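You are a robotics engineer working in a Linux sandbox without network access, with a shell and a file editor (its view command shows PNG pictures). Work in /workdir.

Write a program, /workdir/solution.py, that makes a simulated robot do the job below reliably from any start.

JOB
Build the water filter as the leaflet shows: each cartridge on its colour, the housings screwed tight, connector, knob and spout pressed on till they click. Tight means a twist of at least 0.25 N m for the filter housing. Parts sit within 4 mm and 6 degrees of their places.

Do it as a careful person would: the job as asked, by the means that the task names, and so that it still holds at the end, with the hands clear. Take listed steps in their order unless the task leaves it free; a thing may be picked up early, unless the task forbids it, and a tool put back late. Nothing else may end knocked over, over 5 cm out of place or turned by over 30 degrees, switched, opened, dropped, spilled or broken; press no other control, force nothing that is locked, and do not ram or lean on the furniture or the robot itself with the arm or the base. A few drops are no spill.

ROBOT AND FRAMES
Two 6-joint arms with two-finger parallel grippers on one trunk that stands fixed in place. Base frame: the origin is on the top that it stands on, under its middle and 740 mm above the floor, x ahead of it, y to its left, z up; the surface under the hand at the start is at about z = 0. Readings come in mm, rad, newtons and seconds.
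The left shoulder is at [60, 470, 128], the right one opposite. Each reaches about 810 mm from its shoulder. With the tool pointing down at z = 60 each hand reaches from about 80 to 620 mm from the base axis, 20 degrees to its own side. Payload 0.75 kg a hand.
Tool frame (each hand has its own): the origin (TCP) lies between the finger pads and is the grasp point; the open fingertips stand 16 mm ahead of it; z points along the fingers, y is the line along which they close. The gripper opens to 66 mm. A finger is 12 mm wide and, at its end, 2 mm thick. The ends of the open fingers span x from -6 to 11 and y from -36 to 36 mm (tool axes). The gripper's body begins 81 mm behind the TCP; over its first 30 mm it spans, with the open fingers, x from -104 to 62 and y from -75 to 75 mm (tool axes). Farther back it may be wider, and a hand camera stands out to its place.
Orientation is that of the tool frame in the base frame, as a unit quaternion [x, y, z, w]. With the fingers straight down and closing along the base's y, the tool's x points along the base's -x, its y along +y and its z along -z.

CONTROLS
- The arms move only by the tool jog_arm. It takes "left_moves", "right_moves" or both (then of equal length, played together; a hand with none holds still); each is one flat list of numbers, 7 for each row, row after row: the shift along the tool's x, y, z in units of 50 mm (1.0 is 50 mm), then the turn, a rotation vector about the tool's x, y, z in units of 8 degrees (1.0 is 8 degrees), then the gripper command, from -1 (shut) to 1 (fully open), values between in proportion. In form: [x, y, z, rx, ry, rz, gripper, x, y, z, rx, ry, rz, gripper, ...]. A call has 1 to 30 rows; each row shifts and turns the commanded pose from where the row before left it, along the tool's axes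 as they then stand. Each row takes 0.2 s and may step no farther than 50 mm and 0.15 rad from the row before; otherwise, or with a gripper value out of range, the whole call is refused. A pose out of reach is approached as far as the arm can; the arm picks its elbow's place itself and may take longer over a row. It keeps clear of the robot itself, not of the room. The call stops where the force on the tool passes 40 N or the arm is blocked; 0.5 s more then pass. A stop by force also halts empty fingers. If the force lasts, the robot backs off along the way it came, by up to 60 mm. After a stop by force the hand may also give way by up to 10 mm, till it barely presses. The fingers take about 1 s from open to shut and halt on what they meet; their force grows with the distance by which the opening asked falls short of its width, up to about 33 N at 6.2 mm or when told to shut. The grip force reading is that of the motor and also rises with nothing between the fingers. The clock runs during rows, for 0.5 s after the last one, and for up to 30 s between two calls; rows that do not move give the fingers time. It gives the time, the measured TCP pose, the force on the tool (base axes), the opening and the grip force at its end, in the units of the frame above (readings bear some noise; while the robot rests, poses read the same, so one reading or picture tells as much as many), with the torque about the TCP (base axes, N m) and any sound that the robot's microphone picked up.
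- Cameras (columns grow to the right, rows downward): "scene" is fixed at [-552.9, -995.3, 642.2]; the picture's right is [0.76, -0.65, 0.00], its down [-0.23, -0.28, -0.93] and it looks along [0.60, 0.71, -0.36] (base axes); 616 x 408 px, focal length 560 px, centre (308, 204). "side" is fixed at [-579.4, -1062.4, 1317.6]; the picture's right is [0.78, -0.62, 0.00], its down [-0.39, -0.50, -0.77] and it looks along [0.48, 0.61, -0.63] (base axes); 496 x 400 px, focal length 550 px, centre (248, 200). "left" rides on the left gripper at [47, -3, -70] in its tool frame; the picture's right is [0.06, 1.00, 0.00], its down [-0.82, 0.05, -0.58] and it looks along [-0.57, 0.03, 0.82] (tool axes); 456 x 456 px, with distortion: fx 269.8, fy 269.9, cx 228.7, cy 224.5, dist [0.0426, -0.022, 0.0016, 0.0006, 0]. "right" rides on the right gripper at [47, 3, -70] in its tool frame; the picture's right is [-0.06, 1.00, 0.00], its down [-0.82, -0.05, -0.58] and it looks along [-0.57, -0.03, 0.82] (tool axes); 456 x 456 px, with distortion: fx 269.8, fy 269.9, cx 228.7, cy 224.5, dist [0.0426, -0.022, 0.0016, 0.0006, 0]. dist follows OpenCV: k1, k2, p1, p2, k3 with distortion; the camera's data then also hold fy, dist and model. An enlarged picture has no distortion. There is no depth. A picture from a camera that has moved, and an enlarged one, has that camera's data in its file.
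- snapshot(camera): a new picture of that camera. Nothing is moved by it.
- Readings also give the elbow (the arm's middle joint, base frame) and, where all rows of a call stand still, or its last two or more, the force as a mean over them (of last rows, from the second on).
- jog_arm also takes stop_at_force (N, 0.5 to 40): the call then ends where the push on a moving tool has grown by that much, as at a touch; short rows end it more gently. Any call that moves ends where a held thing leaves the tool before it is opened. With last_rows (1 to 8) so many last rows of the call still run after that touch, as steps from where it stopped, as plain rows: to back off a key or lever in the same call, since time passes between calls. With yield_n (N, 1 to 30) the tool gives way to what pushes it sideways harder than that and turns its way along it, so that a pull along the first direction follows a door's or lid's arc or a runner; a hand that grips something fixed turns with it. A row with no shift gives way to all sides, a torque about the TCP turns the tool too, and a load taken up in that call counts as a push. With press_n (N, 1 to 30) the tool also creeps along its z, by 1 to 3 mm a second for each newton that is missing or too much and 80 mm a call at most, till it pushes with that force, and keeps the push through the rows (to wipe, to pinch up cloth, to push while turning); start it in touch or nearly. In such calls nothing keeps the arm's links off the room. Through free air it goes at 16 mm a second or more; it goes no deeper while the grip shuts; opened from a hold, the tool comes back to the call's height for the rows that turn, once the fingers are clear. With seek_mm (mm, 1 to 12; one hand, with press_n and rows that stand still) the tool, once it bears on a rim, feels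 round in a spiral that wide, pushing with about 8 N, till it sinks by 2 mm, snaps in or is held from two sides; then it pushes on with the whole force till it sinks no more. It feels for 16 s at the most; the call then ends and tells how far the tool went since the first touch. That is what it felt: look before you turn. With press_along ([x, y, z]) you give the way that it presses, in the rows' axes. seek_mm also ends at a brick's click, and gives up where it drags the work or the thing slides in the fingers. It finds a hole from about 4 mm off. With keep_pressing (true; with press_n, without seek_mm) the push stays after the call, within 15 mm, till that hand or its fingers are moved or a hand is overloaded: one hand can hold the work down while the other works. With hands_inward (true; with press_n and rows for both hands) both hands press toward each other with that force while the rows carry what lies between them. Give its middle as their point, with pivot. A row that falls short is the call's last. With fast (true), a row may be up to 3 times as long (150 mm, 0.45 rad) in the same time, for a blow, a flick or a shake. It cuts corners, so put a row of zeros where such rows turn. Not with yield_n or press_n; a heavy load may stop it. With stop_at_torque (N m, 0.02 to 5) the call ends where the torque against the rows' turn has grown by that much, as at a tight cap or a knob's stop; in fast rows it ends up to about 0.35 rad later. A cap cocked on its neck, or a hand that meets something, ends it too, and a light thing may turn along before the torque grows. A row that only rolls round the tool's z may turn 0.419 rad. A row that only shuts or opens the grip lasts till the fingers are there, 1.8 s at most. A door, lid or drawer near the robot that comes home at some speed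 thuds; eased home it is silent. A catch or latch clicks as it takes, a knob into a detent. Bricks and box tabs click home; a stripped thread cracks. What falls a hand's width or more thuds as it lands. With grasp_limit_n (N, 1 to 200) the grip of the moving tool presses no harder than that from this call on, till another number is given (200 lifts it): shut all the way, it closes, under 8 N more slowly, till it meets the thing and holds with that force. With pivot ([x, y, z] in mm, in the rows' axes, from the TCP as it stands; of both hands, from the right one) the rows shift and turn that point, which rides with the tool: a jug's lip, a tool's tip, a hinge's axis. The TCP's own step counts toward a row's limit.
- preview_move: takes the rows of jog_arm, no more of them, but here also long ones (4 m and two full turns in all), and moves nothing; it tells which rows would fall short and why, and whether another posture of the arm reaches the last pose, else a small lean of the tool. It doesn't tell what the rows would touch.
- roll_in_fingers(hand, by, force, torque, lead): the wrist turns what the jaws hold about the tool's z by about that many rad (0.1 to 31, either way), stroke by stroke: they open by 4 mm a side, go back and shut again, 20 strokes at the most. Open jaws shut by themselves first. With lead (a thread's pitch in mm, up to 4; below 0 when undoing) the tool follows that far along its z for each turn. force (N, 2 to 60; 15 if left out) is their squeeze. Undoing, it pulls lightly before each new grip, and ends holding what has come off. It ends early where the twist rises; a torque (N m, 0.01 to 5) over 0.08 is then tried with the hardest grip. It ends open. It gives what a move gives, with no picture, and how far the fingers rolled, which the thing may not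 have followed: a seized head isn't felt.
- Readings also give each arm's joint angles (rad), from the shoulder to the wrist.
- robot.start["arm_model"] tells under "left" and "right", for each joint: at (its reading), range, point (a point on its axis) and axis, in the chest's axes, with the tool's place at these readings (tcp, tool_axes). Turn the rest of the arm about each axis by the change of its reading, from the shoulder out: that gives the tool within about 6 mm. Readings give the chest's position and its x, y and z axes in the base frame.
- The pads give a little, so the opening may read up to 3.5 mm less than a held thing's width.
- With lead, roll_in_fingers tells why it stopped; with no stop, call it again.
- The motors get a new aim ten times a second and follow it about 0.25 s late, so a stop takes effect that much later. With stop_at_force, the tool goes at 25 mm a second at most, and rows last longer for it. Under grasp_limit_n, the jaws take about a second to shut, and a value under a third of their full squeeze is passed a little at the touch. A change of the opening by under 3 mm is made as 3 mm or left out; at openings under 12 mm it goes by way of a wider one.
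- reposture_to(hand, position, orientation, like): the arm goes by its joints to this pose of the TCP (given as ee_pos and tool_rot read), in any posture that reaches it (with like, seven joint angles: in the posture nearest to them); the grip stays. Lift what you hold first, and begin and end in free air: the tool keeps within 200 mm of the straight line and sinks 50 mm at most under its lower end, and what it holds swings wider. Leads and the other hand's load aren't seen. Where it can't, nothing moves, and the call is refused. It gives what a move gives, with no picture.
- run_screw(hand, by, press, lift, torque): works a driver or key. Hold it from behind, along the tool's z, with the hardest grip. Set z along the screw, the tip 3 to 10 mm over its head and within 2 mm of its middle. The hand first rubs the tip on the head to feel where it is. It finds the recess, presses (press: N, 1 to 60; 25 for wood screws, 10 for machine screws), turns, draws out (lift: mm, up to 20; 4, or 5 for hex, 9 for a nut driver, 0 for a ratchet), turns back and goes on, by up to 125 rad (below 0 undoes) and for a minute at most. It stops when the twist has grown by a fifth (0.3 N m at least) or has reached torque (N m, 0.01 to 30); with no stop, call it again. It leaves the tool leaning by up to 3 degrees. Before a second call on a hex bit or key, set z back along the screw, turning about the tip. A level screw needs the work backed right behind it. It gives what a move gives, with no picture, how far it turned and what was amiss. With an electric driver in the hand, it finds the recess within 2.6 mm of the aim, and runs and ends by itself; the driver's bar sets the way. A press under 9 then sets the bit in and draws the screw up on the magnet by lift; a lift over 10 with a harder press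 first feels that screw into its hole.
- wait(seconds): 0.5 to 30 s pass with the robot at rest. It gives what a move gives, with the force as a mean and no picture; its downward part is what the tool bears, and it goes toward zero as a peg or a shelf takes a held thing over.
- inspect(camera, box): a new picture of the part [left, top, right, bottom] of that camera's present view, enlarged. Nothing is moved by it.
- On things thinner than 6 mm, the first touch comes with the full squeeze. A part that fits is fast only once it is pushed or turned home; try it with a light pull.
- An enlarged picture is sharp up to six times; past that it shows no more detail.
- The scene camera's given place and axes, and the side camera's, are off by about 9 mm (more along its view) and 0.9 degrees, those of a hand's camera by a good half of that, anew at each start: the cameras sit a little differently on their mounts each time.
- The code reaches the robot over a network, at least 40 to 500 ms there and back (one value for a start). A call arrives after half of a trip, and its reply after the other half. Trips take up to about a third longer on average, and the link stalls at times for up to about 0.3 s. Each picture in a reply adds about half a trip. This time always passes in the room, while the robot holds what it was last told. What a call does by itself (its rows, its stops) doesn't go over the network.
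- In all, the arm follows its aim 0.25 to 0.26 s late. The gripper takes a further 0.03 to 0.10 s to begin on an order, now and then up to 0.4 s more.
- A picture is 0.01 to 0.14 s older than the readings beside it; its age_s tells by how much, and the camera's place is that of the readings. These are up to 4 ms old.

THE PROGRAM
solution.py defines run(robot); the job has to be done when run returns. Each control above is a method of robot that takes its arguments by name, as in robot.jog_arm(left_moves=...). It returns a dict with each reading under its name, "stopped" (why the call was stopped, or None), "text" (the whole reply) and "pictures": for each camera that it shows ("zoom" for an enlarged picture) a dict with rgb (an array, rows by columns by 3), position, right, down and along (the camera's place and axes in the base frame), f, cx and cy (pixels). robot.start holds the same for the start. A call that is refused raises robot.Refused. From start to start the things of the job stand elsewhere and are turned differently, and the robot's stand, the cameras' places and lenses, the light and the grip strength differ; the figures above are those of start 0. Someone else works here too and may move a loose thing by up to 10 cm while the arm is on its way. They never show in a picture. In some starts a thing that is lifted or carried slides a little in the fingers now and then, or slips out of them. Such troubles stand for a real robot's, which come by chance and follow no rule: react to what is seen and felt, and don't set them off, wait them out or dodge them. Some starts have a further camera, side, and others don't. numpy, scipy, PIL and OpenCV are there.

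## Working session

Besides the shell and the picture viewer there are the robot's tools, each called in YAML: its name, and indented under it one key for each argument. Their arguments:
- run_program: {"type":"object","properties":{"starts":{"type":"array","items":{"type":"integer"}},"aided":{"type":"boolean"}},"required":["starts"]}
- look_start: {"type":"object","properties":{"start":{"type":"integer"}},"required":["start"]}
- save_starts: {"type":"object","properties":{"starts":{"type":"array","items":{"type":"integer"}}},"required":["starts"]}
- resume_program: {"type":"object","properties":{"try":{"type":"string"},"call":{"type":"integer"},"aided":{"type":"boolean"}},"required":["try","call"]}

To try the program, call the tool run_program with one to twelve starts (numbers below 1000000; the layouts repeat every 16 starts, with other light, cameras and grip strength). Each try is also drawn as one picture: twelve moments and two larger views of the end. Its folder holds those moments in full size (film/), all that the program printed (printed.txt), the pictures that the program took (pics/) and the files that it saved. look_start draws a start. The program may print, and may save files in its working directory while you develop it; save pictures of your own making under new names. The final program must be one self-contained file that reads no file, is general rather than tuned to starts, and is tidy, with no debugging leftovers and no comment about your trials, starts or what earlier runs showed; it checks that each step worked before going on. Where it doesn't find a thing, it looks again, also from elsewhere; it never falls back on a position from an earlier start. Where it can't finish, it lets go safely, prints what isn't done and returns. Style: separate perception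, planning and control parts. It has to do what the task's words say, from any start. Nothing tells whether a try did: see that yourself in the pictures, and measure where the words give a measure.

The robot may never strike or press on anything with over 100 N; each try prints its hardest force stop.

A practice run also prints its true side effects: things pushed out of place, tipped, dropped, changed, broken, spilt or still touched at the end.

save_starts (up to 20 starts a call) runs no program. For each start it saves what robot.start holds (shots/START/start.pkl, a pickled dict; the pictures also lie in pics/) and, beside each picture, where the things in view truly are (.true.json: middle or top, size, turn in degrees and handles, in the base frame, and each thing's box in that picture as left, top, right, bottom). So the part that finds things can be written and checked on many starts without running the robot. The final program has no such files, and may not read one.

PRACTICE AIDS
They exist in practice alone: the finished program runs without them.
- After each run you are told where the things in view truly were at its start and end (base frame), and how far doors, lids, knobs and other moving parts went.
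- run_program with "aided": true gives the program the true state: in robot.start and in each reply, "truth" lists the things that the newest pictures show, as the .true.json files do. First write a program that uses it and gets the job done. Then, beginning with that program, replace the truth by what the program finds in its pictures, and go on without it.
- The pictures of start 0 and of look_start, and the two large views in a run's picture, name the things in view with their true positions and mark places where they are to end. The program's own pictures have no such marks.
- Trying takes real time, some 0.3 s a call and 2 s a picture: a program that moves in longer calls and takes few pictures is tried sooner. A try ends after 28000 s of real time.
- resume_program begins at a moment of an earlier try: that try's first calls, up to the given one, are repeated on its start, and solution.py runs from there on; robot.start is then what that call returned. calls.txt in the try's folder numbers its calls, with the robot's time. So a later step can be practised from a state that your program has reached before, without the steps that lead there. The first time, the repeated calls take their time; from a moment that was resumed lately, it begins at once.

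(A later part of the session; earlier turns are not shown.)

View /tmp/m.png

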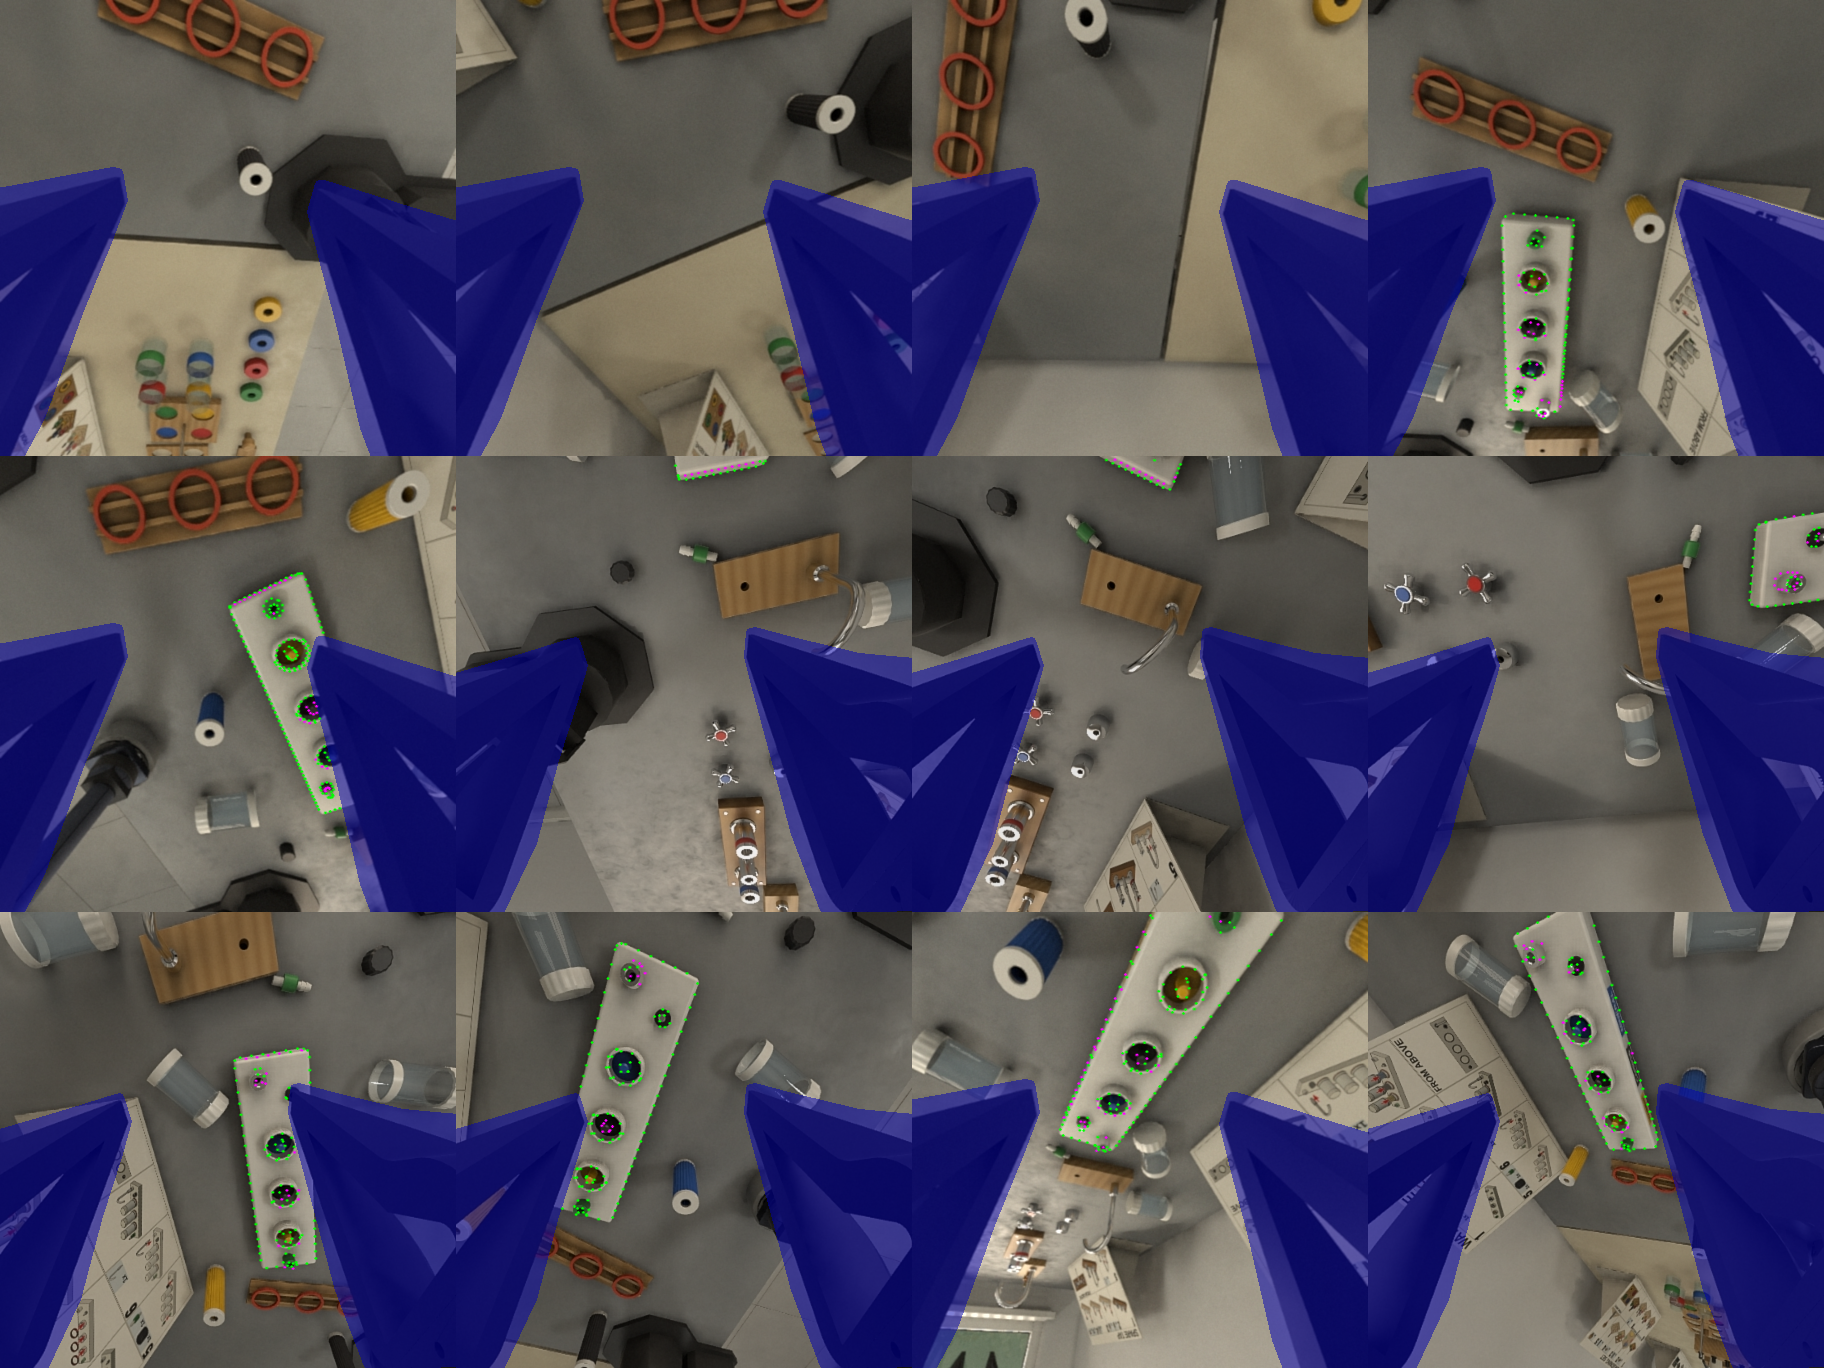

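run_program:
  starts: [2,3,4,5,6,7,8]

```text
start 2: the program ran to its end; ended at 120 s after 64 calls; force stops 0; side effects: none; picture: runs/030_start2/film.png
truly, at the start (base frame, mm): filter base middle [305.0, 135.0, 29.0], turned -91.0 degrees; sealing ring middle [254.0, 406.0, 17.0], turned -91.0 degrees; sediment cartridge middle [433.0, 301.0, 48.0], turned 149.0 degrees; sealing ring middle [344.0, 404.0, 17.0], turned -91.0 degrees; carbon cartridge middle [136.0, 337.0, 48.0], turned -63.0 degrees; sealing ring middle [434.0, 403.0, 17.0], turned -91.0 degrees; mineral cartridge middle [295.0, 511.0, 48.0], turned 149.0 degrees; filter housing middle [90.0, -292.0, 28.0], turned -5.0 degrees; filter housing middle [252.0, -118.0, 28.0], turned 179.0 degrees; filter housing middle [441.0, 132.0, 28.0], turned 58.0 degrees; hose connector middle [456.0, -20.0, 10.0], turned 131.0 degrees; flow knob middle [114.0, -72.0, 11.0], turned -108.0 degrees; filter spout middle [356.0, -307.0, 85.0], turned -37.0 degrees; valve shroud middle [370.0, -495.0, 14.0], turned -90.0 degrees; valve shroud middle [370.0, -400.0, 14.0], turned -90.0 degrees; blue cross handle middle [265.0, -505.0, 14.0], turned -30.0 degrees
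truly, at the end (base frame, mm): filter base middle [305.0, 135.0, 29.0], turned -91.0 degrees; sealing ring middle [254.0, 406.0, 17.0], turned -91.0 degrees; sediment cartridge middle [433.0, 301.0, 48.0], turned 149.0 degrees; sealing ring middle [344.0, 404.0, 17.0], turned -91.0 degrees; carbon cartridge middle [136.0, 337.0, 48.0], turned -63.0 degrees; sealing ring middle [434.0, 403.0, 17.0], turned -91.0 degrees; mineral cartridge middle [295.0, 511.0, 48.0], turned 149.0 degrees; filter housing middle [90.0, -292.0, 28.0], turned -5.0 degrees; filter housing middle [252.0, -118.0, 28.0], turned 179.0 degrees; filter housing middle [441.0, 132.0, 28.0], turned 58.0 degrees; hose connector middle [456.0, -20.0, 10.0], turned 131.0 degrees; flow knob middle [114.0, -72.0, 11.0], turned -108.0 degrees; filter spout middle [356.0, -307.0, 85.0], turned -37.0 degrees; blue cross handle middle [265.0, -505.0, 14.0], turned -30.0 degrees; valve shroud middle [370.0, -495.0, 14.0], turned -90.0 degrees; red cross handle middle [265.0, -405.0, 14.0], turned -70.0 degrees
parked 7
surveyed 34
base [np.float64(0.76), None, np.float64(0.64), None, np.float64(0.7), None] [318. 130.] -91 46
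left 174 [np.float64(0.7), np.float64(0.76), np.float64(0.56), None, None, None, np.float64(0.55), np.float64(0.7)] 12.7 76
right 37 [np.float64(0.66), np.float64(0.61), np.float64(0.7), np.float64(0.62), np.float64(0.59), np.float64(0.59), np.float64(0.59), np.float64(0.56)] 18.9 104
base [313.  126.5] -91.5

start 3: the program ran to its end; ended at 138 s after 65 calls; force stops 0; side effects: none; picture: runs/030_start3/film.png
truly, at the start (base frame, mm): filter base middle [295.0, 50.0, 29.0], turned -90.0 degrees; sealing ring middle [184.0, 354.0, 17.0], turned -93.0 degrees; sediment cartridge middle [458.0, 473.0, 48.0], turned 139.0 degrees; sealing ring middle [274.0, 350.0, 17.0], turned -93.0 degrees; carbon cartridge middle [131.0, 250.0, 48.0], turned 101.0 degrees; sealing ring middle [364.0, 345.0, 17.0], turned -93.0 degrees; mineral cartridge middle [446.0, 275.0, 48.0], turned 49.0 degrees; filter housing middle [233.0, -371.0, 28.0], turned -117.0 degrees; filter housing middle [446.0, -166.0, 28.0], turned 78.0 degrees; filter housing middle [430.0, 106.0, 28.0], turned 121.0 degrees; hose connector middle [209.0, -84.0, 10.0], turned 137.0 degrees; flow knob middle [457.0, -64.0, 11.0], turned -126.0 degrees; filter spout middle [504.0, -369.0, 85.0], turned -41.0 degrees; ribbed board middle [274.0, 350.0, 7.0], turned -93.0 degrees; filter leaflet middle [609.0, 50.0, 133.0], turned -90.0 degrees; spout holder middle [483.0, -333.0, 13.0], turned -101.0 degrees
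truly, at the end (base frame, mm): filter base middle [295.0, 50.0, 29.0], turned -90.0 degrees; sealing ring middle [184.0, 354.0, 17.0], turned -93.0 degrees; sediment cartridge middle [458.0, 473.0, 48.0], turned 139.0 degrees; sealing ring middle [274.0, 350.0, 17.0], turned -93.0 degrees; carbon cartridge middle [131.0, 250.0, 48.0], turned 101.0 degrees; sealing ring middle [364.0, 345.0, 17.0], turned -93.0 degrees; mineral cartridge middle [446.0, 275.0, 48.0], turned 49.0 degrees; filter housing middle [233.0, -371.0, 28.0], turned -117.0 degrees; filter housing middle [446.0, -166.0, 28.0], turned 78.0 degrees; filter housing middle [430.0, 106.0, 28.0], turned 121.0 degrees; hose connector middle [209.0, -84.0, 10.0], turned 137.0 degrees; flow knob middle [457.0, -64.0, 11.0], turned -126.0 degrees; filter spout middle [504.0, -369.0, 85.0], turned -41.0 degrees; blue cross handle middle [265.0, -605.0, 14.0], turned -30.0 degrees; red cross handle middle [265.0, -505.0, 14.0], turned -70.0 degrees; valve shroud middle [370.0, -595.0, 14.0], turned -90.0 degrees
parked 10
surveyed 42
base [np.float64(0.73), None, np.float64(0.63), np.float64(0.64), np.float64(0.79), np.float64(0.65)] [295.  47.] -90 53
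left 151 [np.float64(0.73), np.float64(0.75), np.float64(0.54), np.float64(0.54), np.float64(0.62), np.float64(0.6), np.float64(0.54), None] 18.9 88
right 65 [np.float64(0.64), np.float64(0.6), np.float64(0.73), np.float64(0.68), np.float64(0.61), None, np.float64(0.6), np.float64(0.62)] 29.0 119
base [295.5  48.5] -89.6

start 4: the program ran to its end; ended at 121 s after 65 calls; force stops 0; side effects: none; picture: runs/030_start4/film.png
truly, at the start (base frame, mm): filter base middle [229.0, 16.0, 29.0], turned -92.0 degrees; sealing ring middle [139.0, 297.0, 17.0], turned -90.0 degrees; sediment cartridge middle [285.0, 429.0, 48.0], turned -148.0 degrees; sealing ring middle [229.0, 296.0, 17.0], turned -90.0 degrees; carbon cartridge middle [373.0, 195.0, 48.0], turned 48.0 degrees; sealing ring middle [319.0, 296.0, 17.0], turned -90.0 degrees; mineral cartridge middle [347.0, 105.0, 48.0], turned 16.0 degrees; filter housing middle [227.0, -268.0, 28.0], turned -24.0 degrees; filter housing middle [243.0, -390.0, 28.0], turned 167.0 degrees; filter housing middle [79.0, -208.0, 28.0], turned 142.0 degrees; hose connector middle [325.0, -49.0, 10.0], turned -135.0 degrees; flow knob middle [325.0, -129.0, 11.0], turned -109.0 degrees; filter spout middle [421.0, -422.0, 85.0], turned -45.0 degrees; filter leaflet middle [559.0, -51.0, 133.0], turned -92.0 degrees; spout holder middle [403.0, -385.0, 13.0], turned -105.0 degrees; ribbed board middle [229.0, 296.0, 7.0], turned -90.0 degrees
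truly, at the end (base frame, mm): filter base middle [229.0, 16.0, 29.0], turned -92.0 degrees; sealing ring middle [139.0, 297.0, 17.0], turned -90.0 degrees; sediment cartridge middle [285.0, 429.0, 48.0], turned -148.0 degrees; sealing ring middle [229.0, 296.0, 17.0], turned -90.0 degrees; carbon cartridge middle [373.0, 195.0, 48.0], turned 48.0 degrees; sealing ring middle [319.0, 296.0, 17.0], turned -90.0 degrees; mineral cartridge middle [347.0, 105.0, 48.0], turned 16.0 degrees; filter housing middle [227.0, -268.0, 28.0], turned -24.0 degrees; filter housing middle [243.0, -390.0, 28.0], turned 167.0 degrees; filter housing middle [79.0, -208.0, 28.0], turned 142.0 degrees; hose connector middle [325.0, -49.0, 10.0], turned -135.0 degrees; flow knob middle [325.0, -129.0, 11.0], turned -109.0 degrees; filter spout middle [421.0, -422.0, 85.0], turned -45.0 degrees; blue cross handle middle [215.0, -655.0, 14.0], turned -30.0 degrees; valve shroud middle [320.0, -645.0, 14.0], turned -90.0 degrees; red cross handle middle [215.0, -555.0, 14.0], turned -70.0 degrees
parked 7
surveyed 32
base [np.float64(0.63), np.float64(0.61), None, None, None, np.float64(0.74)] [232.  17.] -94 46
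left 153 [np.float64(0.67), np.float64(0.67), np.float64(0.64), np.float64(0.65), np.float64(0.57), np.float64(0.56), np.float64(0.6), np.float64(0.72)] 8.6 77
right 122 [np.float64(0.65), np.float64(0.57), np.float64(0.61), np.float64(0.63), np.float64(0.73), np.float64(0.55), np.float64(0.57), np.float64(0.58)] 17.2 101
base [230.7  17.3] -91.8

start 5: the program ran to its end; ended at 136 s after 65 calls; force stops 0; side effects: none; picture: runs/030_start5/film.png
truly, at the start (base frame, mm): filter base middle [238.0, 85.0, 29.0], turned 48.0 degrees; sealing ring middle [261.0, 341.0, 17.0], turned -98.0 degrees; sediment cartridge middle [210.0, 469.0, 48.0], turned 15.0 degrees; sealing ring middle [351.0, 328.0, 17.0], turned -98.0 degrees; carbon cartridge middle [460.0, 81.0, 48.0], turned 82.0 degrees; sealing ring middle [440.0, 316.0, 17.0], turned -98.0 degrees; mineral cartridge middle [148.0, 316.0, 48.0], turned 38.0 degrees; filter housing middle [247.0, -386.0, 28.0], turned -150.0 degrees; filter housing middle [384.0, -185.0, 28.0], turned 20.0 degrees; filter housing middle [190.0, -168.0, 28.0], turned -96.0 degrees; hose connector middle [460.0, -311.0, 10.0], turned -59.0 degrees; flow knob middle [468.0, -380.0, 11.0], turned -42.0 degrees; filter spout middle [322.0, -324.0, 85.0], turned -30.0 degrees; ribbed board middle [351.0, 328.0, 7.0], turned -98.0 degrees; spout holder middle [295.0, -292.0, 13.0], turned -89.0 degrees; filter leaflet middle [611.0, 48.0, 133.0], turned -91.0 degrees
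truly, at the end (base frame, mm): filter base middle [238.0, 85.0, 29.0], turned 48.0 degrees; sealing ring middle [261.0, 341.0, 17.0], turned -98.0 degrees; sediment cartridge middle [210.0, 469.0, 48.0], turned 15.0 degrees; sealing ring middle [351.0, 328.0, 17.0], turned -98.0 degrees; carbon cartridge middle [460.0, 81.0, 48.0], turned 82.0 degrees; mineral cartridge middle [148.0, 316.0, 48.0], turned 38.0 degrees; filter housing middle [247.0, -386.0, 28.0], turned -150.0 degrees; filter housing middle [384.0, -185.0, 28.0], turned 20.0 degrees; filter housing middle [190.0, -168.0, 28.0], turned -96.0 degrees; hose connector middle [460.0, -311.0, 10.0], turned -59.0 degrees; flow knob middle [468.0, -380.0, 11.0], turned -42.0 degrees; filter spout middle [322.0, -324.0, 85.0], turned -30.0 degrees; blue cross handle middle [265.0, -605.0, 14.0], turned -30.0 degrees; red cross handle middle [265.0, -505.0, 14.0], turned -70.0 degrees; valve shroud middle [370.0, -595.0, 14.0], turned -90.0 degrees; valve shroud middle [370.0, -500.0, 14.0], turned -90.0 degrees
parked 9
surveyed 38
base [np.float64(0.55), np.float64(0.65), np.float64(0.52), np.float64(0.52), np.float64(0.66), np.float64(0.66)] [237.  86.] 48 46
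left 216 [None, np.float64(0.54), None, None, None, None, np.float64(0.58), np.float64(0.66)] 10.9 83
right 55 [np.float64(0.62), np.float64(0.63), np.float64(0.59), np.float64(0.71), np.float64(0.68), np.float64(0.69), np.float64(0.71), np.float64(0.77)] 17.2 110
base [237.1  85.9] 47.8

start 6: the program ran to its end; ended at 128 s after 64 calls; force stops 0; side effects: none; picture: runs/030_start6/film.png
truly, at the start (base frame, mm): filter base middle [312.0, 49.0, 29.0], turned -94.0 degrees; sealing ring middle [269.0, 300.0, 17.0], turned -90.0 degrees; sediment cartridge middle [180.0, 370.0, 48.0], turned -119.0 degrees; sealing ring middle [359.0, 299.0, 17.0], turned -90.0 degrees; carbon cartridge middle [306.0, 398.0, 48.0], turned -52.0 degrees; sealing ring middle [449.0, 298.0, 17.0], turned -90.0 degrees; mineral cartridge middle [374.0, 435.0, 48.0], turned 59.0 degrees; filter housing middle [106.0, -252.0, 28.0], turned -17.0 degrees; filter housing middle [141.0, -47.0, 28.0], turned -105.0 degrees; filter housing middle [428.0, -298.0, 28.0], turned 29.0 degrees; hose connector middle [353.0, -232.0, 10.0], turned 2.0 degrees; flow knob middle [431.0, 37.0, 11.0], turned 101.0 degrees; filter spout middle [319.0, -308.0, 85.0], turned -35.0 degrees; ribbed board middle [359.0, 299.0, 7.0], turned -90.0 degrees; spout holder middle [295.0, -274.0, 13.0], turned -95.0 degrees; filter leaflet middle [606.0, 91.0, 133.0], turned -89.0 degrees
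truly, at the end (base frame, mm): filter base middle [312.0, 49.0, 29.0], turned -94.0 degrees; sealing ring middle [269.0, 300.0, 17.0], turned -90.0 degrees; sediment cartridge middle [180.0, 370.0, 48.0], turned -119.0 degrees; sealing ring middle [359.0, 299.0, 17.0], turned -90.0 degrees; carbon cartridge middle [306.0, 398.0, 48.0], turned -52.0 degrees; sealing ring middle [449.0, 298.0, 17.0], turned -90.0 degrees; mineral cartridge middle [374.0, 435.0, 48.0], turned 59.0 degrees; filter housing middle [106.0, -252.0, 28.0], turned -17.0 degrees; filter housing middle [141.0, -47.0, 28.0], turned -105.0 degrees; filter housing middle [428.0, -298.0, 28.0], turned 29.0 degrees; hose connector middle [353.0, -232.0, 10.0], turned 2.0 degrees; flow knob middle [431.0, 37.0, 11.0], turned 101.0 degrees; filter spout middle [319.0, -308.0, 85.0], turned -35.0 degrees; blue cross handle middle [265.0, -605.0, 14.0], turned -30.0 degrees; red cross handle middle [265.0, -505.0, 14.0], turned -70.0 degrees; valve shroud middle [370.0, -595.0, 14.0], turned -90.0 degrees
parked 10
surveyed 40
base [np.float64(0.69), np.float64(0.52), np.float64(0.55), np.float64(0.63), np.float64(0.62), np.float64(0.67)] [313.  49.] -94 46
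left 133 [np.float64(0.54), np.float64(0.64), np.float64(0.71), np.float64(0.55), None, np.float64(0.71), np.float64(0.52), None] 13.3 80
right 55 [np.float64(0.6), np.float64(0.64), np.float64(0.59), np.float64(0.6), np.float64(0.58), None, np.float64(0.56), np.float64(0.61)] 24.2 106
base [313.2  47.7] -94.2

start 7: the program ran to its end; ended at 161 s after 65 calls; force stops 0; side effects: none; picture: runs/030_start7/film.png
truly, at the start (base frame, mm): filter base middle [277.0, 73.0, 29.0], turned -91.0 degrees; sealing ring middle [219.0, 319.0, 17.0], turned -88.0 degrees; sediment cartridge middle [426.0, 185.0, 48.0], turned -62.0 degrees; sealing ring middle [309.0, 323.0, 17.0], turned -88.0 degrees; carbon cartridge middle [325.0, 453.0, 48.0], turned -66.0 degrees; sealing ring middle [399.0, 326.0, 17.0], turned -88.0 degrees; mineral cartridge middle [239.0, 400.0, 48.0], turned -166.0 degrees; filter housing middle [392.0, -128.0, 28.0], turned 56.0 degrees; filter housing middle [385.0, 61.0, 28.0], turned -81.0 degrees; filter housing middle [529.0, -133.0, 28.0], turned 171.0 degrees; hose connector middle [372.0, -202.0, 10.0], turned 150.0 degrees; flow knob middle [191.0, -323.0, 11.0], turned 2.0 degrees; filter spout middle [379.0, -327.0, 85.0], turned -34.0 degrees; ribbed board middle [309.0, 323.0, 7.0], turned -88.0 degrees; filter leaflet middle [579.0, 163.0, 133.0], turned -92.0 degrees; spout holder middle [354.0, -294.0, 13.0], turned -93.0 degrees
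truly, at the end (base frame, mm): filter base middle [277.0, 73.0, 29.0], turned -91.0 degrees; sealing ring middle [219.0, 319.0, 17.0], turned -88.0 degrees; sediment cartridge middle [426.0, 185.0, 48.0], turned -62.0 degrees; sealing ring middle [309.0, 323.0, 17.0], turned -88.0 degrees; carbon cartridge middle [325.0, 453.0, 48.0], turned -66.0 degrees; sealing ring middle [399.0, 326.0, 17.0], turned -88.0 degrees; mineral cartridge middle [239.0, 400.0, 48.0], turned -166.0 degrees; filter housing middle [392.0, -128.0, 28.0], turned 56.0 degrees; filter housing middle [385.0, 61.0, 28.0], turned -81.0 degrees; filter housing middle [529.0, -133.0, 28.0], turned 171.0 degrees; hose connector middle [372.0, -202.0, 10.0], turned 150.0 degrees; flow knob middle [191.0, -323.0, 11.0], turned 2.0 degrees; filter spout middle [379.0, -327.0, 85.0], turned -34.0 degrees; blue cross handle middle [265.0, -605.0, 14.0], turned -30.0 degrees; red cross handle middle [265.0, -505.0, 14.0], turned -70.0 degrees; valve shroud middle [370.0, -595.0, 14.0], turned -90.0 degrees
parked 13
surveyed 47
base [np.float64(0.66), np.float64(0.61), None, np.float64(0.55), np.float64(0.74), np.float64(0.71)] [280.  73.] -91 59
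left 173 [np.float64(0.7), np.float64(0.55), np.float64(0.55), np.float64(0.76), np.float64(0.55), None, None, None] 8.9 98
right 53 [np.float64(0.68), np.float64(0.64), np.float64(0.63), np.float64(0.69), np.float64(0.62), np.float64(0.58), np.float64(0.61), np.float64(0.76)] 18.3 130
base [279.   70.6] -91.1

start 8: the program ran to its end; ended at 135 s after 64 calls; force stops 0; side effects: none; picture: runs/030_start8/film.png
truly, at the start (base frame, mm): filter base middle [275.0, -35.0, 29.0], turned -90.0 degrees; sealing ring middle [315.0, 235.0, 17.0], turned -92.0 degrees; sediment cartridge middle [369.0, 24.0, 48.0], turned -137.0 degrees; sealing ring middle [404.0, 232.0, 17.0], turned -92.0 degrees; carbon cartridge middle [334.0, 339.0, 48.0], turned -42.0 degrees; sealing ring middle [494.0, 230.0, 17.0], turned -92.0 degrees; mineral cartridge middle [462.0, 37.0, 48.0], turned 52.0 degrees; filter housing middle [230.0, -432.0, 28.0], turned 90.0 degrees; filter housing middle [431.0, -211.0, 28.0], turned 156.0 degrees; filter housing middle [428.0, -73.0, 28.0], turned 154.0 degrees; hose connector middle [186.0, -201.0, 10.0], turned -97.0 degrees; flow knob middle [123.0, -238.0, 11.0], turned -83.0 degrees; filter spout middle [478.0, -480.0, 85.0], turned -57.0 degrees; ribbed board middle [404.0, 232.0, 7.0], turned -92.0 degrees; filter leaflet middle [613.0, -38.0, 133.0], turned -91.0 degrees; spout holder middle [468.0, -440.0, 13.0], turned -116.0 degrees
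truly, at the end (base frame, mm): filter base middle [275.0, -35.0, 29.0], turned -90.0 degrees; sealing ring middle [315.0, 235.0, 17.0], turned -92.0 degrees; sediment cartridge middle [369.0, 24.0, 48.0], turned -137.0 degrees; sealing ring middle [404.0, 232.0, 17.0], turned -92.0 degrees; carbon cartridge middle [334.0, 339.0, 48.0], turned -42.0 degrees; sealing ring middle [494.0, 230.0, 17.0], turned -92.0 degrees; mineral cartridge middle [462.0, 37.0, 48.0], turned 52.0 degrees; filter housing middle [230.0, -432.0, 28.0], turned 90.0 degrees; filter housing middle [431.0, -211.0, 28.0], turned 156.0 degrees; filter housing middle [428.0, -73.0, 28.0], turned 154.0 degrees; hose connector middle [186.0, -201.0, 10.0], turned -97.0 degrees; flow knob middle [123.0, -238.0, 11.0], turned -83.0 degrees; filter spout middle [478.0, -480.0, 85.0], turned -57.0 degrees; red cross handle middle [265.0, -605.0, 14.0], turned -70.0 degrees; blue cross handle middle [265.0, -705.0, 14.0], turned -30.0 degrees; valve shroud middle [370.0, -600.0, 14.0], turned -90.0 degrees
parked 10
surveyed 43
base [np.float64(0.55), np.float64(0.7), None, np.float64(0.54), np.float64(0.68), np.float64(0.66)] [273. -39.] -91 57
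left 81 [None, np.float64(0.56), np.float64(0.64), np.float64(0.6), np.float64(0.56), None, None, None] 10.3 95
right 158 [np.float64(0.67), np.float64(0.7), np.float64(0.62), np.float64(0.64), np.float64(0.58), np.float64(0.65), np.float64(0.58), np.float64(0.62)] 24.8 122
base [271.1 -39.2] -90.2
```

run_program:
  starts: [9,10,11,12,13,14,15]

```text
start 9: the program ran to its end; ended at 129 s after 65 calls; force stops 0; side effects: none; picture: runs/031_start9/film.png
truly, at the start (base frame, mm): filter base middle [211.0, 67.0, 29.0], turned -121.0 degrees; sealing ring middle [226.0, 325.0, 17.0], turned -85.0 degrees; sediment cartridge middle [528.0, 416.0, 48.0], turned -67.0 degrees; sealing ring middle [316.0, 332.0, 17.0], turned -85.0 degrees; carbon cartridge middle [418.0, 423.0, 48.0], turned 58.0 degrees; sealing ring middle [406.0, 340.0, 17.0], turned -85.0 degrees; mineral cartridge middle [293.0, 453.0, 48.0], turned -151.0 degrees; filter housing middle [387.0, -414.0, 28.0], turned 156.0 degrees; filter housing middle [201.0, -201.0, 28.0], turned 132.0 degrees; filter housing middle [164.0, -336.0, 28.0], turned 130.0 degrees; hose connector middle [491.0, -270.0, 10.0], turned 76.0 degrees; flow knob middle [444.0, -29.0, 11.0], turned -30.0 degrees; filter spout middle [384.0, -317.0, 85.0], turned -22.0 degrees; filter leaflet middle [594.0, 25.0, 133.0], turned -88.0 degrees; spout holder middle [353.0, -290.0, 13.0], turned -82.0 degrees; ribbed board middle [316.0, 332.0, 7.0], turned -85.0 degrees
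truly, at the end (base frame, mm): filter base middle [211.0, 67.0, 29.0], turned -121.0 degrees; sealing ring middle [226.0, 325.0, 17.0], turned -85.0 degrees; sediment cartridge middle [528.0, 416.0, 48.0], turned -67.0 degrees; sealing ring middle [316.0, 332.0, 17.0], turned -85.0 degrees; carbon cartridge middle [418.0, 423.0, 48.0], turned 58.0 degrees; sealing ring middle [406.0, 340.0, 17.0], turned -85.0 degrees; mineral cartridge middle [293.0, 453.0, 48.0], turned -151.0 degrees; filter housing middle [387.0, -414.0, 28.0], turned 156.0 degrees; filter housing middle [201.0, -201.0, 28.0], turned 132.0 degrees; filter housing middle [164.0, -336.0, 28.0], turned 130.0 degrees; hose connector middle [491.0, -270.0, 10.0], turned 76.0 degrees; flow knob middle [444.0, -29.0, 11.0], turned -30.0 degrees; filter spout middle [384.0, -317.0, 85.0], turned -22.0 degrees; blue cross handle middle [265.0, -605.0, 14.0], turned -30.0 degrees; red cross handle middle [265.0, -505.0, 14.0], turned -70.0 degrees; valve shroud middle [370.0, -595.0, 14.0], turned -90.0 degrees
parked 9
surveyed 41
base [np.float64(0.72), np.float64(0.61), np.float64(0.65), np.float64(0.55), np.float64(0.79), None] [214.  70.] -120 49
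left 202 [np.float64(0.68), np.float64(0.57), np.float64(0.53), None, np.float64(0.6), np.float64(0.76), np.float64(0.79), np.float64(0.6)] 8.9 86
right 76 [np.float64(0.79), np.float64(0.65), np.float64(0.63), np.float64(0.7), np.float64(0.71), np.float64(0.58), np.float64(0.6), np.float64(0.68)] 14.7 115
base [211.7  67.5] -120.5

start 10: the program ran to its end; ended at 146 s after 66 calls; force stops 0; side effects: none; picture: runs/031_start10/film.png
truly, at the start (base frame, mm): filter base middle [283.0, 106.0, 29.0], turned -85.0 degrees; sealing ring middle [251.0, 359.0, 17.0], turned -92.0 degrees; sediment cartridge middle [306.0, 529.0, 48.0], turned 147.0 degrees; sealing ring middle [341.0, 356.0, 17.0], turned -92.0 degrees; carbon cartridge middle [586.0, 433.0, 48.0], turned -3.0 degrees; sealing ring middle [431.0, 353.0, 17.0], turned -92.0 degrees; mineral cartridge middle [66.0, 217.0, 48.0], turned -164.0 degrees; filter housing middle [274.0, -211.0, 28.0], turned 100.0 degrees; filter housing middle [450.0, -45.0, 28.0], turned -145.0 degrees; filter housing middle [447.0, 68.0, 28.0], turned 100.0 degrees; hose connector middle [178.0, -82.0, 10.0], turned 112.0 degrees; flow knob middle [87.0, -191.0, 11.0], turned 26.0 degrees; filter spout middle [491.0, -248.0, 85.0], turned -24.0 degrees; spout holder middle [461.0, -219.0, 13.0], turned -84.0 degrees; filter leaflet middle [609.0, 100.0, 133.0], turned -90.0 degrees; ribbed board middle [341.0, 356.0, 7.0], turned -92.0 degrees
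truly, at the end (base frame, mm): filter base middle [283.0, 106.0, 29.0], turned -85.0 degrees; sealing ring middle [251.0, 359.0, 17.0], turned -92.0 degrees; sediment cartridge middle [306.0, 529.0, 48.0], turned 147.0 degrees; sealing ring middle [341.0, 356.0, 17.0], turned -92.0 degrees; carbon cartridge middle [586.0, 433.0, 48.0], turned -3.0 degrees; sealing ring middle [431.0, 353.0, 17.0], turned -92.0 degrees; mineral cartridge middle [66.0, 217.0, 48.0], turned -164.0 degrees; filter housing middle [274.0, -211.0, 28.0], turned 100.0 degrees; filter housing middle [450.0, -45.0, 28.0], turned -145.0 degrees; filter housing middle [447.0, 68.0, 28.0], turned 100.0 degrees; hose connector middle [178.0, -82.0, 10.0], turned 112.0 degrees; flow knob middle [87.0, -191.0, 11.0], turned 26.0 degrees; filter spout middle [491.0, -248.0, 85.0], turned -24.0 degrees; blue cross handle middle [265.0, -555.0, 14.0], turned -30.0 degrees; valve shroud middle [370.0, -545.0, 14.0], turned -90.0 degrees; red cross handle middle [265.0, -455.0, 14.0], turned -70.0 degrees
parked 10
surveyed 42
base [np.float64(0.75), np.float64(0.59), None, np.float64(0.65), np.float64(0.73), np.float64(0.63)] [289. 107.] -84 49
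left 189 [np.float64(0.7), np.float64(0.64), np.float64(0.76), np.float64(0.53), None, np.float64(0.53), np.float64(0.55), np.float64(0.76)] 22.4 85
right 40 [np.float64(0.64), np.float64(0.65), np.float64(0.68), np.float64(0.58), np.float64(0.64), np.float64(0.67), np.float64(0.65), np.float64(0.71)] 33.8 118
base [284.6 105.8] -84.4

start 11: the program ran to its end; ended at 139 s after 64 calls; force stops 0; side effects: none; picture: runs/031_start11/film.png
truly, at the start (base frame, mm): filter base middle [372.0, 157.0, 29.0], turned 80.0 degrees; sealing ring middle [231.0, 420.0, 17.0], turned -94.0 degrees; sediment cartridge middle [524.0, 461.0, 48.0], turned -3.0 degrees; sealing ring middle [321.0, 414.0, 17.0], turned -94.0 degrees; carbon cartridge middle [243.0, 506.0, 48.0], turned -24.0 degrees; sealing ring middle [411.0, 407.0, 17.0], turned -94.0 degrees; mineral cartridge middle [171.0, 609.0, 48.0], turned -3.0 degrees; filter housing middle [207.0, -228.0, 28.0], turned -13.0 degrees; filter housing middle [209.0, -90.0, 28.0], turned 122.0 degrees; filter housing middle [332.0, -118.0, 28.0], turned 147.0 degrees; hose connector middle [137.0, -266.0, 10.0], turned -141.0 degrees; flow knob middle [177.0, 118.0, 11.0], turned 31.0 degrees; filter spout middle [404.0, -296.0, 85.0], turned -33.0 degrees; ribbed board middle [321.0, 414.0, 7.0], turned -94.0 degrees; spout holder middle [378.0, -263.0, 13.0], turned -93.0 degrees; filter leaflet middle [605.0, 143.0, 133.0], turned -90.0 degrees
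truly, at the end (base frame, mm): filter base middle [372.0, 157.0, 29.0], turned 80.0 degrees; sealing ring middle [231.0, 420.0, 17.0], turned -94.0 degrees; sediment cartridge middle [524.0, 461.0, 48.0], turned -3.0 degrees; sealing ring middle [321.0, 414.0, 17.0], turned -94.0 degrees; carbon cartridge middle [243.0, 506.0, 48.0], turned -24.0 degrees; sealing ring middle [411.0, 407.0, 17.0], turned -94.0 degrees; mineral cartridge middle [171.0, 609.0, 48.0], turned -3.0 degrees; filter housing middle [207.0, -228.0, 28.0], turned -13.0 degrees; filter housing middle [209.0, -90.0, 28.0], turned 122.0 degrees; filter housing middle [332.0, -118.0, 28.0], turned 147.0 degrees; hose connector middle [137.0, -266.0, 10.0], turned -141.0 degrees; flow knob middle [177.0, 118.0, 11.0], turned 31.0 degrees; filter spout middle [404.0, -296.0, 85.0], turned -33.0 degrees; blue cross handle middle [265.0, -505.0, 14.0], turned -30.0 degrees; valve shroud middle [370.0, -495.0, 14.0], turned -90.0 degrees; red cross handle middle [265.0, -405.0, 14.0], turned -70.0 degrees
parked 8
surveyed 40
base [np.float64(0.72), None, np.float64(0.64), np.float64(0.66), np.float64(0.59), np.float64(0.78)] [375. 154.] 80 49
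left 132 [np.float64(0.57), np.float64(0.64), None, np.float64(0.67), np.float64(0.53), np.float64(0.8), np.float64(0.64), np.float64(0.56)] 18.4 86
right 19 [np.float64(0.64), None, np.float64(0.55), np.float64(0.67), np.float64(0.68), np.float64(0.71), np.float64(0.69), np.float64(0.7)] 25.8 118
base [374.8 154.9] 80.2

start 12: the program ran to its end; ended at 127 s after 67 calls; force stops 0; side effects: none; picture: runs/031_start12/film.png
truly, at the start (base frame, mm): filter base middle [127.0, 200.0, 29.0], turned 23.0 degrees; sealing ring middle [279.0, 456.0, 17.0], turned -92.0 degrees; sediment cartridge middle [444.0, 588.0, 48.0], turned 143.0 degrees; sealing ring middle [369.0, 453.0, 17.0], turned -92.0 degrees; carbon cartridge middle [195.0, 539.0, 48.0], turned -59.0 degrees; sealing ring middle [459.0, 449.0, 17.0], turned -92.0 degrees; mineral cartridge middle [182.0, 399.0, 48.0], turned 154.0 degrees; filter housing middle [201.0, -14.0, 51.0], turned -76.0 degrees; filter housing middle [517.0, -124.0, 28.0], turned 83.0 degrees; filter housing middle [393.0, 116.0, 28.0], turned -176.0 degrees; hose connector middle [160.0, -58.0, 10.0], turned 21.0 degrees; flow knob middle [92.0, 29.0, 11.0], turned 36.0 degrees; filter spout middle [355.0, -88.0, 85.0], turned -41.0 degrees; valve shroud middle [320.0, -445.0, 14.0], turned -90.0 degrees; valve shroud middle [320.0, -350.0, 14.0], turned -90.0 degrees; red cross handle middle [215.0, -355.0, 14.0], turned -70.0 degrees
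truly, at the end (base frame, mm): filter base middle [127.0, 200.0, 29.0], turned 23.0 degrees; sealing ring middle [279.0, 456.0, 17.0], turned -92.0 degrees; sediment cartridge middle [444.0, 588.0, 48.0], turned 143.0 degrees; sealing ring middle [369.0, 453.0, 17.0], turned -92.0 degrees; carbon cartridge middle [195.0, 539.0, 48.0], turned -59.0 degrees; sealing ring middle [459.0, 449.0, 17.0], turned -92.0 degrees; mineral cartridge middle [182.0, 399.0, 48.0], turned 154.0 degrees; filter housing middle [201.0, -14.0, 51.0], turned -76.0 degrees; filter housing middle [517.0, -124.0, 28.0], turned 83.0 degrees; filter housing middle [393.0, 116.0, 28.0], turned -176.0 degrees; hose connector middle [160.0, -58.0, 10.0], turned 21.0 degrees; flow knob middle [92.0, 29.0, 11.0], turned 36.0 degrees; filter spout middle [355.0, -88.0, 85.0], turned -41.0 degrees; blue cross handle middle [215.0, -455.0, 14.0], turned -30.0 degrees; valve shroud middle [320.0, -445.0, 14.0], turned -90.0 degrees; ribbed board middle [369.0, 453.0, 7.0], turned -92.0 degrees
parked 6
surveyed 34
base [np.float64(0.75), None, np.float64(0.6), None, None, None] [128. 202.] 23 41
left 228 [np.float64(0.67), np.float64(0.76), np.float64(0.79), np.float64(0.61), np.float64(0.53), np.float64(0.55), np.float64(0.69), np.float64(0.65)] 10.5 72
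right 27 [None, None, None, None, np.float64(0.65), np.float64(0.62), np.float64(0.6), None] 12.8 110
base [126.7 200. ] 23.2

start 13: the program ran to its end; ended at 122 s after 64 calls; force stops 0; side effects: none; picture: runs/031_start13/film.png
truly, at the start (base frame, mm): filter base middle [278.0, -19.0, 29.0], turned -87.0 degrees; sealing ring middle [159.0, 254.0, 17.0], turned -96.0 degrees; sediment cartridge middle [397.0, 448.0, 48.0], turned -103.0 degrees; sealing ring middle [248.0, 244.0, 17.0], turned -96.0 degrees; carbon cartridge middle [246.0, 420.0, 48.0], turned -170.0 degrees; sealing ring middle [338.0, 234.0, 17.0], turned -96.0 degrees; mineral cartridge middle [167.0, 377.0, 48.0], turned 96.0 degrees; filter housing middle [468.0, -291.0, 28.0], turned -134.0 degrees; filter housing middle [105.0, -306.0, 28.0], turned 20.0 degrees; filter housing middle [116.0, -138.0, 28.0], turned 179.0 degrees; hose connector middle [380.0, -94.0, 10.0], turned -149.0 degrees; flow knob middle [232.0, -443.0, 11.0], turned 103.0 degrees; filter spout middle [327.0, -325.0, 85.0], turned -19.0 degrees; ribbed board middle [248.0, 244.0, 7.0], turned -96.0 degrees; filter leaflet middle [559.0, 42.0, 133.0], turned -91.0 degrees; spout holder middle [295.0, -299.0, 13.0], turned -79.0 degrees
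truly, at the end (base frame, mm): filter base middle [278.0, -19.0, 29.0], turned -87.0 degrees; sealing ring middle [159.0, 254.0, 17.0], turned -96.0 degrees; sediment cartridge middle [397.0, 448.0, 48.0], turned -103.0 degrees; sealing ring middle [248.0, 244.0, 17.0], turned -96.0 degrees; carbon cartridge middle [246.0, 420.0, 48.0], turned -170.0 degrees; sealing ring middle [338.0, 234.0, 17.0], turned -96.0 degrees; mineral cartridge middle [167.0, 377.0, 48.0], turned 96.0 degrees; filter housing middle [468.0, -291.0, 28.0], turned -134.0 degrees; filter housing middle [105.0, -306.0, 28.0], turned 20.0 degrees; filter housing middle [116.0, -138.0, 28.0], turned 179.0 degrees; hose connector middle [380.0, -94.0, 10.0], turned -149.0 degrees; flow knob middle [232.0, -443.0, 11.0], turned 103.0 degrees; filter spout middle [327.0, -325.0, 85.0], turned -19.0 degrees; blue cross handle middle [215.0, -655.0, 14.0], turned -30.0 degrees; valve shroud middle [320.0, -645.0, 14.0], turned -90.0 degrees; red cross handle middle [215.0, -555.0, 14.0], turned -70.0 degrees
parked 8
surveyed 36
base [np.float64(0.72), np.float64(0.73), None, np.float64(0.67), None, np.float64(0.7)] [272. -20.] -87 42
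left 100 [np.float64(0.68), np.float64(0.75), np.float64(0.75), np.float64(0.64), np.float64(0.71), np.float64(0.61), np.float64(0.67), np.float64(0.57)] 18.1 71
right 130 [np.float64(0.61), np.float64(0.68), np.float64(0.8), np.float64(0.63), np.float64(0.63), np.float64(0.65), np.float64(0.58), np.float64(0.68)] 31.0 99
base [273.5 -20.7] -86.9

start 14: the program crashed; ended at 46 s after 30 calls; force stops 0; side effects: none; picture: runs/031_start14/film.png
truly, at the start (base frame, mm): filter base middle [153.0, -58.0, 29.0], turned 96.0 degrees; sealing ring middle [166.0, 224.0, 17.0], turned -72.0 degrees; sediment cartridge middle [363.0, 104.0, 48.0], turned -2.0 degrees; sealing ring middle [252.0, 252.0, 17.0], turned -72.0 degrees; carbon cartridge middle [474.0, 366.0, 48.0], turned -19.0 degrees; sealing ring middle [337.0, 280.0, 17.0], turned -72.0 degrees; mineral cartridge middle [312.0, 415.0, 48.0], turned 107.0 degrees; filter housing middle [311.0, -256.0, 28.0], turned -76.0 degrees; filter housing middle [430.0, -130.0, 28.0], turned -7.0 degrees; filter housing middle [335.0, -38.0, 28.0], turned 144.0 degrees; hose connector middle [401.0, -398.0, 10.0], turned -110.0 degrees; flow knob middle [387.0, -212.0, 11.0], turned 87.0 degrees; filter spout middle [478.0, -469.0, 85.0], turned -11.0 degrees; ribbed board middle [252.0, 252.0, 7.0], turned -72.0 degrees; filter leaflet middle [609.0, -39.0, 133.0], turned -88.0 degrees; spout holder middle [443.0, -448.0, 13.0], turned -71.0 degrees
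truly, at the end (base frame, mm): filter base middle [153.0, -58.0, 29.0], turned 96.0 degrees; sealing ring middle [166.0, 224.0, 17.0], turned -72.0 degrees; sediment cartridge middle [363.0, 104.0, 48.0], turned -2.0 degrees; sealing ring middle [252.0, 252.0, 17.0], turned -72.0 degrees; carbon cartridge middle [474.0, 366.0, 48.0], turned -19.0 degrees; sealing ring middle [337.0, 280.0, 17.0], turned -72.0 degrees; mineral cartridge middle [312.0, 415.0, 48.0], turned 107.0 degrees; filter housing middle [311.0, -256.0, 28.0], turned -76.0 degrees; filter housing middle [430.0, -130.0, 28.0], turned -7.0 degrees; filter housing middle [335.0, -38.0, 28.0], turned 144.0 degrees; hose connector middle [401.0, -398.0, 10.0], turned -110.0 degrees; flow knob middle [387.0, -212.0, 11.0], turned 87.0 degrees; filter spout middle [478.0, -469.0, 85.0], turned -11.0 degrees; red cross handle middle [265.0, -605.0, 14.0], turned -70.0 degrees; blue cross handle middle [265.0, -705.0, 14.0], turned -30.0 degrees; valve shroud middle [370.0, -600.0, 14.0], turned -90.0 degrees
parked 9
surveyed 39
Traceback (most recent call last):
  File "solution.py", line 1271, in run
    print('base', fits, np.round(cal.base[:2,3]), round(heading(cal.base)/DEG), round(time.time()-T0))
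                                 ~~~~~~~~^^^^^^
TypeError: 'NoneType' object is not subscriptable

start 15: the program ran to its end; ended at 126 s after 65 calls; force stops 0; side effects: none; picture: runs/031_start15/film.png
truly, at the start (base frame, mm): filter base middle [183.0, 61.0, 29.0], turned 92.0 degrees; sealing ring middle [195.0, 366.0, 17.0], turned -100.0 degrees; sediment cartridge middle [343.0, 201.0, 48.0], turned -149.0 degrees; sealing ring middle [283.0, 350.0, 17.0], turned -100.0 degrees; carbon cartridge middle [545.0, 422.0, 48.0], turned 83.0 degrees; sealing ring middle [372.0, 334.0, 17.0], turned -100.0 degrees; mineral cartridge middle [379.0, 127.0, 48.0], turned 124.0 degrees; filter housing middle [53.0, -208.0, 28.0], turned -158.0 degrees; filter housing middle [273.0, -271.0, 28.0], turned -36.0 degrees; filter housing middle [96.0, -317.0, 28.0], turned -19.0 degrees; hose connector middle [495.0, -215.0, 10.0], turned 145.0 degrees; flow knob middle [331.0, -115.0, 11.0], turned 158.0 degrees; filter spout middle [422.0, -285.0, 85.0], turned -39.0 degrees; spout holder middle [400.0, -249.0, 13.0], turned -99.0 degrees; ribbed board middle [283.0, 350.0, 7.0], turned -100.0 degrees; filter leaflet middle [602.0, 128.0, 133.0], turned -92.0 degrees
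truly, at the end (base frame, mm): filter base middle [183.0, 61.0, 29.0], turned 92.0 degrees; sealing ring middle [195.0, 366.0, 17.0], turned -100.0 degrees; sediment cartridge middle [343.0, 201.0, 48.0], turned -149.0 degrees; sealing ring middle [283.0, 350.0, 17.0], turned -100.0 degrees; carbon cartridge middle [545.0, 422.0, 48.0], turned 83.0 degrees; sealing ring middle [372.0, 334.0, 17.0], turned -100.0 degrees; mineral cartridge middle [379.0, 127.0, 48.0], turned 124.0 degrees; filter housing middle [53.0, -208.0, 28.0], turned -158.0 degrees; filter housing middle [273.0, -271.0, 28.0], turned -36.0 degrees; filter housing middle [96.0, -317.0, 28.0], turned -19.0 degrees; hose connector middle [495.0, -215.0, 10.0], turned 145.0 degrees; flow knob middle [331.0, -115.0, 11.0], turned 158.0 degrees; filter spout middle [422.0, -285.0, 85.0], turned -39.0 degrees; blue cross handle middle [265.0, -605.0, 14.0], turned -30.0 degrees; valve shroud middle [370.0, -595.0, 14.0], turned -90.0 degrees; red cross handle middle [265.0, -505.0, 14.0], turned -70.0 degrees
parked 11
surveyed 40
base [np.float64(0.6), np.float64(0.56), None, None, None, None] [176.  57.] 91 49
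left 202 [np.float64(0.73), np.float64(0.64), np.float64(0.59), np.float64(0.75), np.float64(0.77), np.float64(0.75), np.float64(0.55), np.float64(0.61)] 10.6 81
right 86 [np.float64(0.69), np.float64(0.67), np.float64(0.68), np.float64(0.73), np.float64(0.54), np.float64(0.61), np.float64(0.63), np.float64(0.63)] 24.6 110
base [177.7  58.1] 91.1
```

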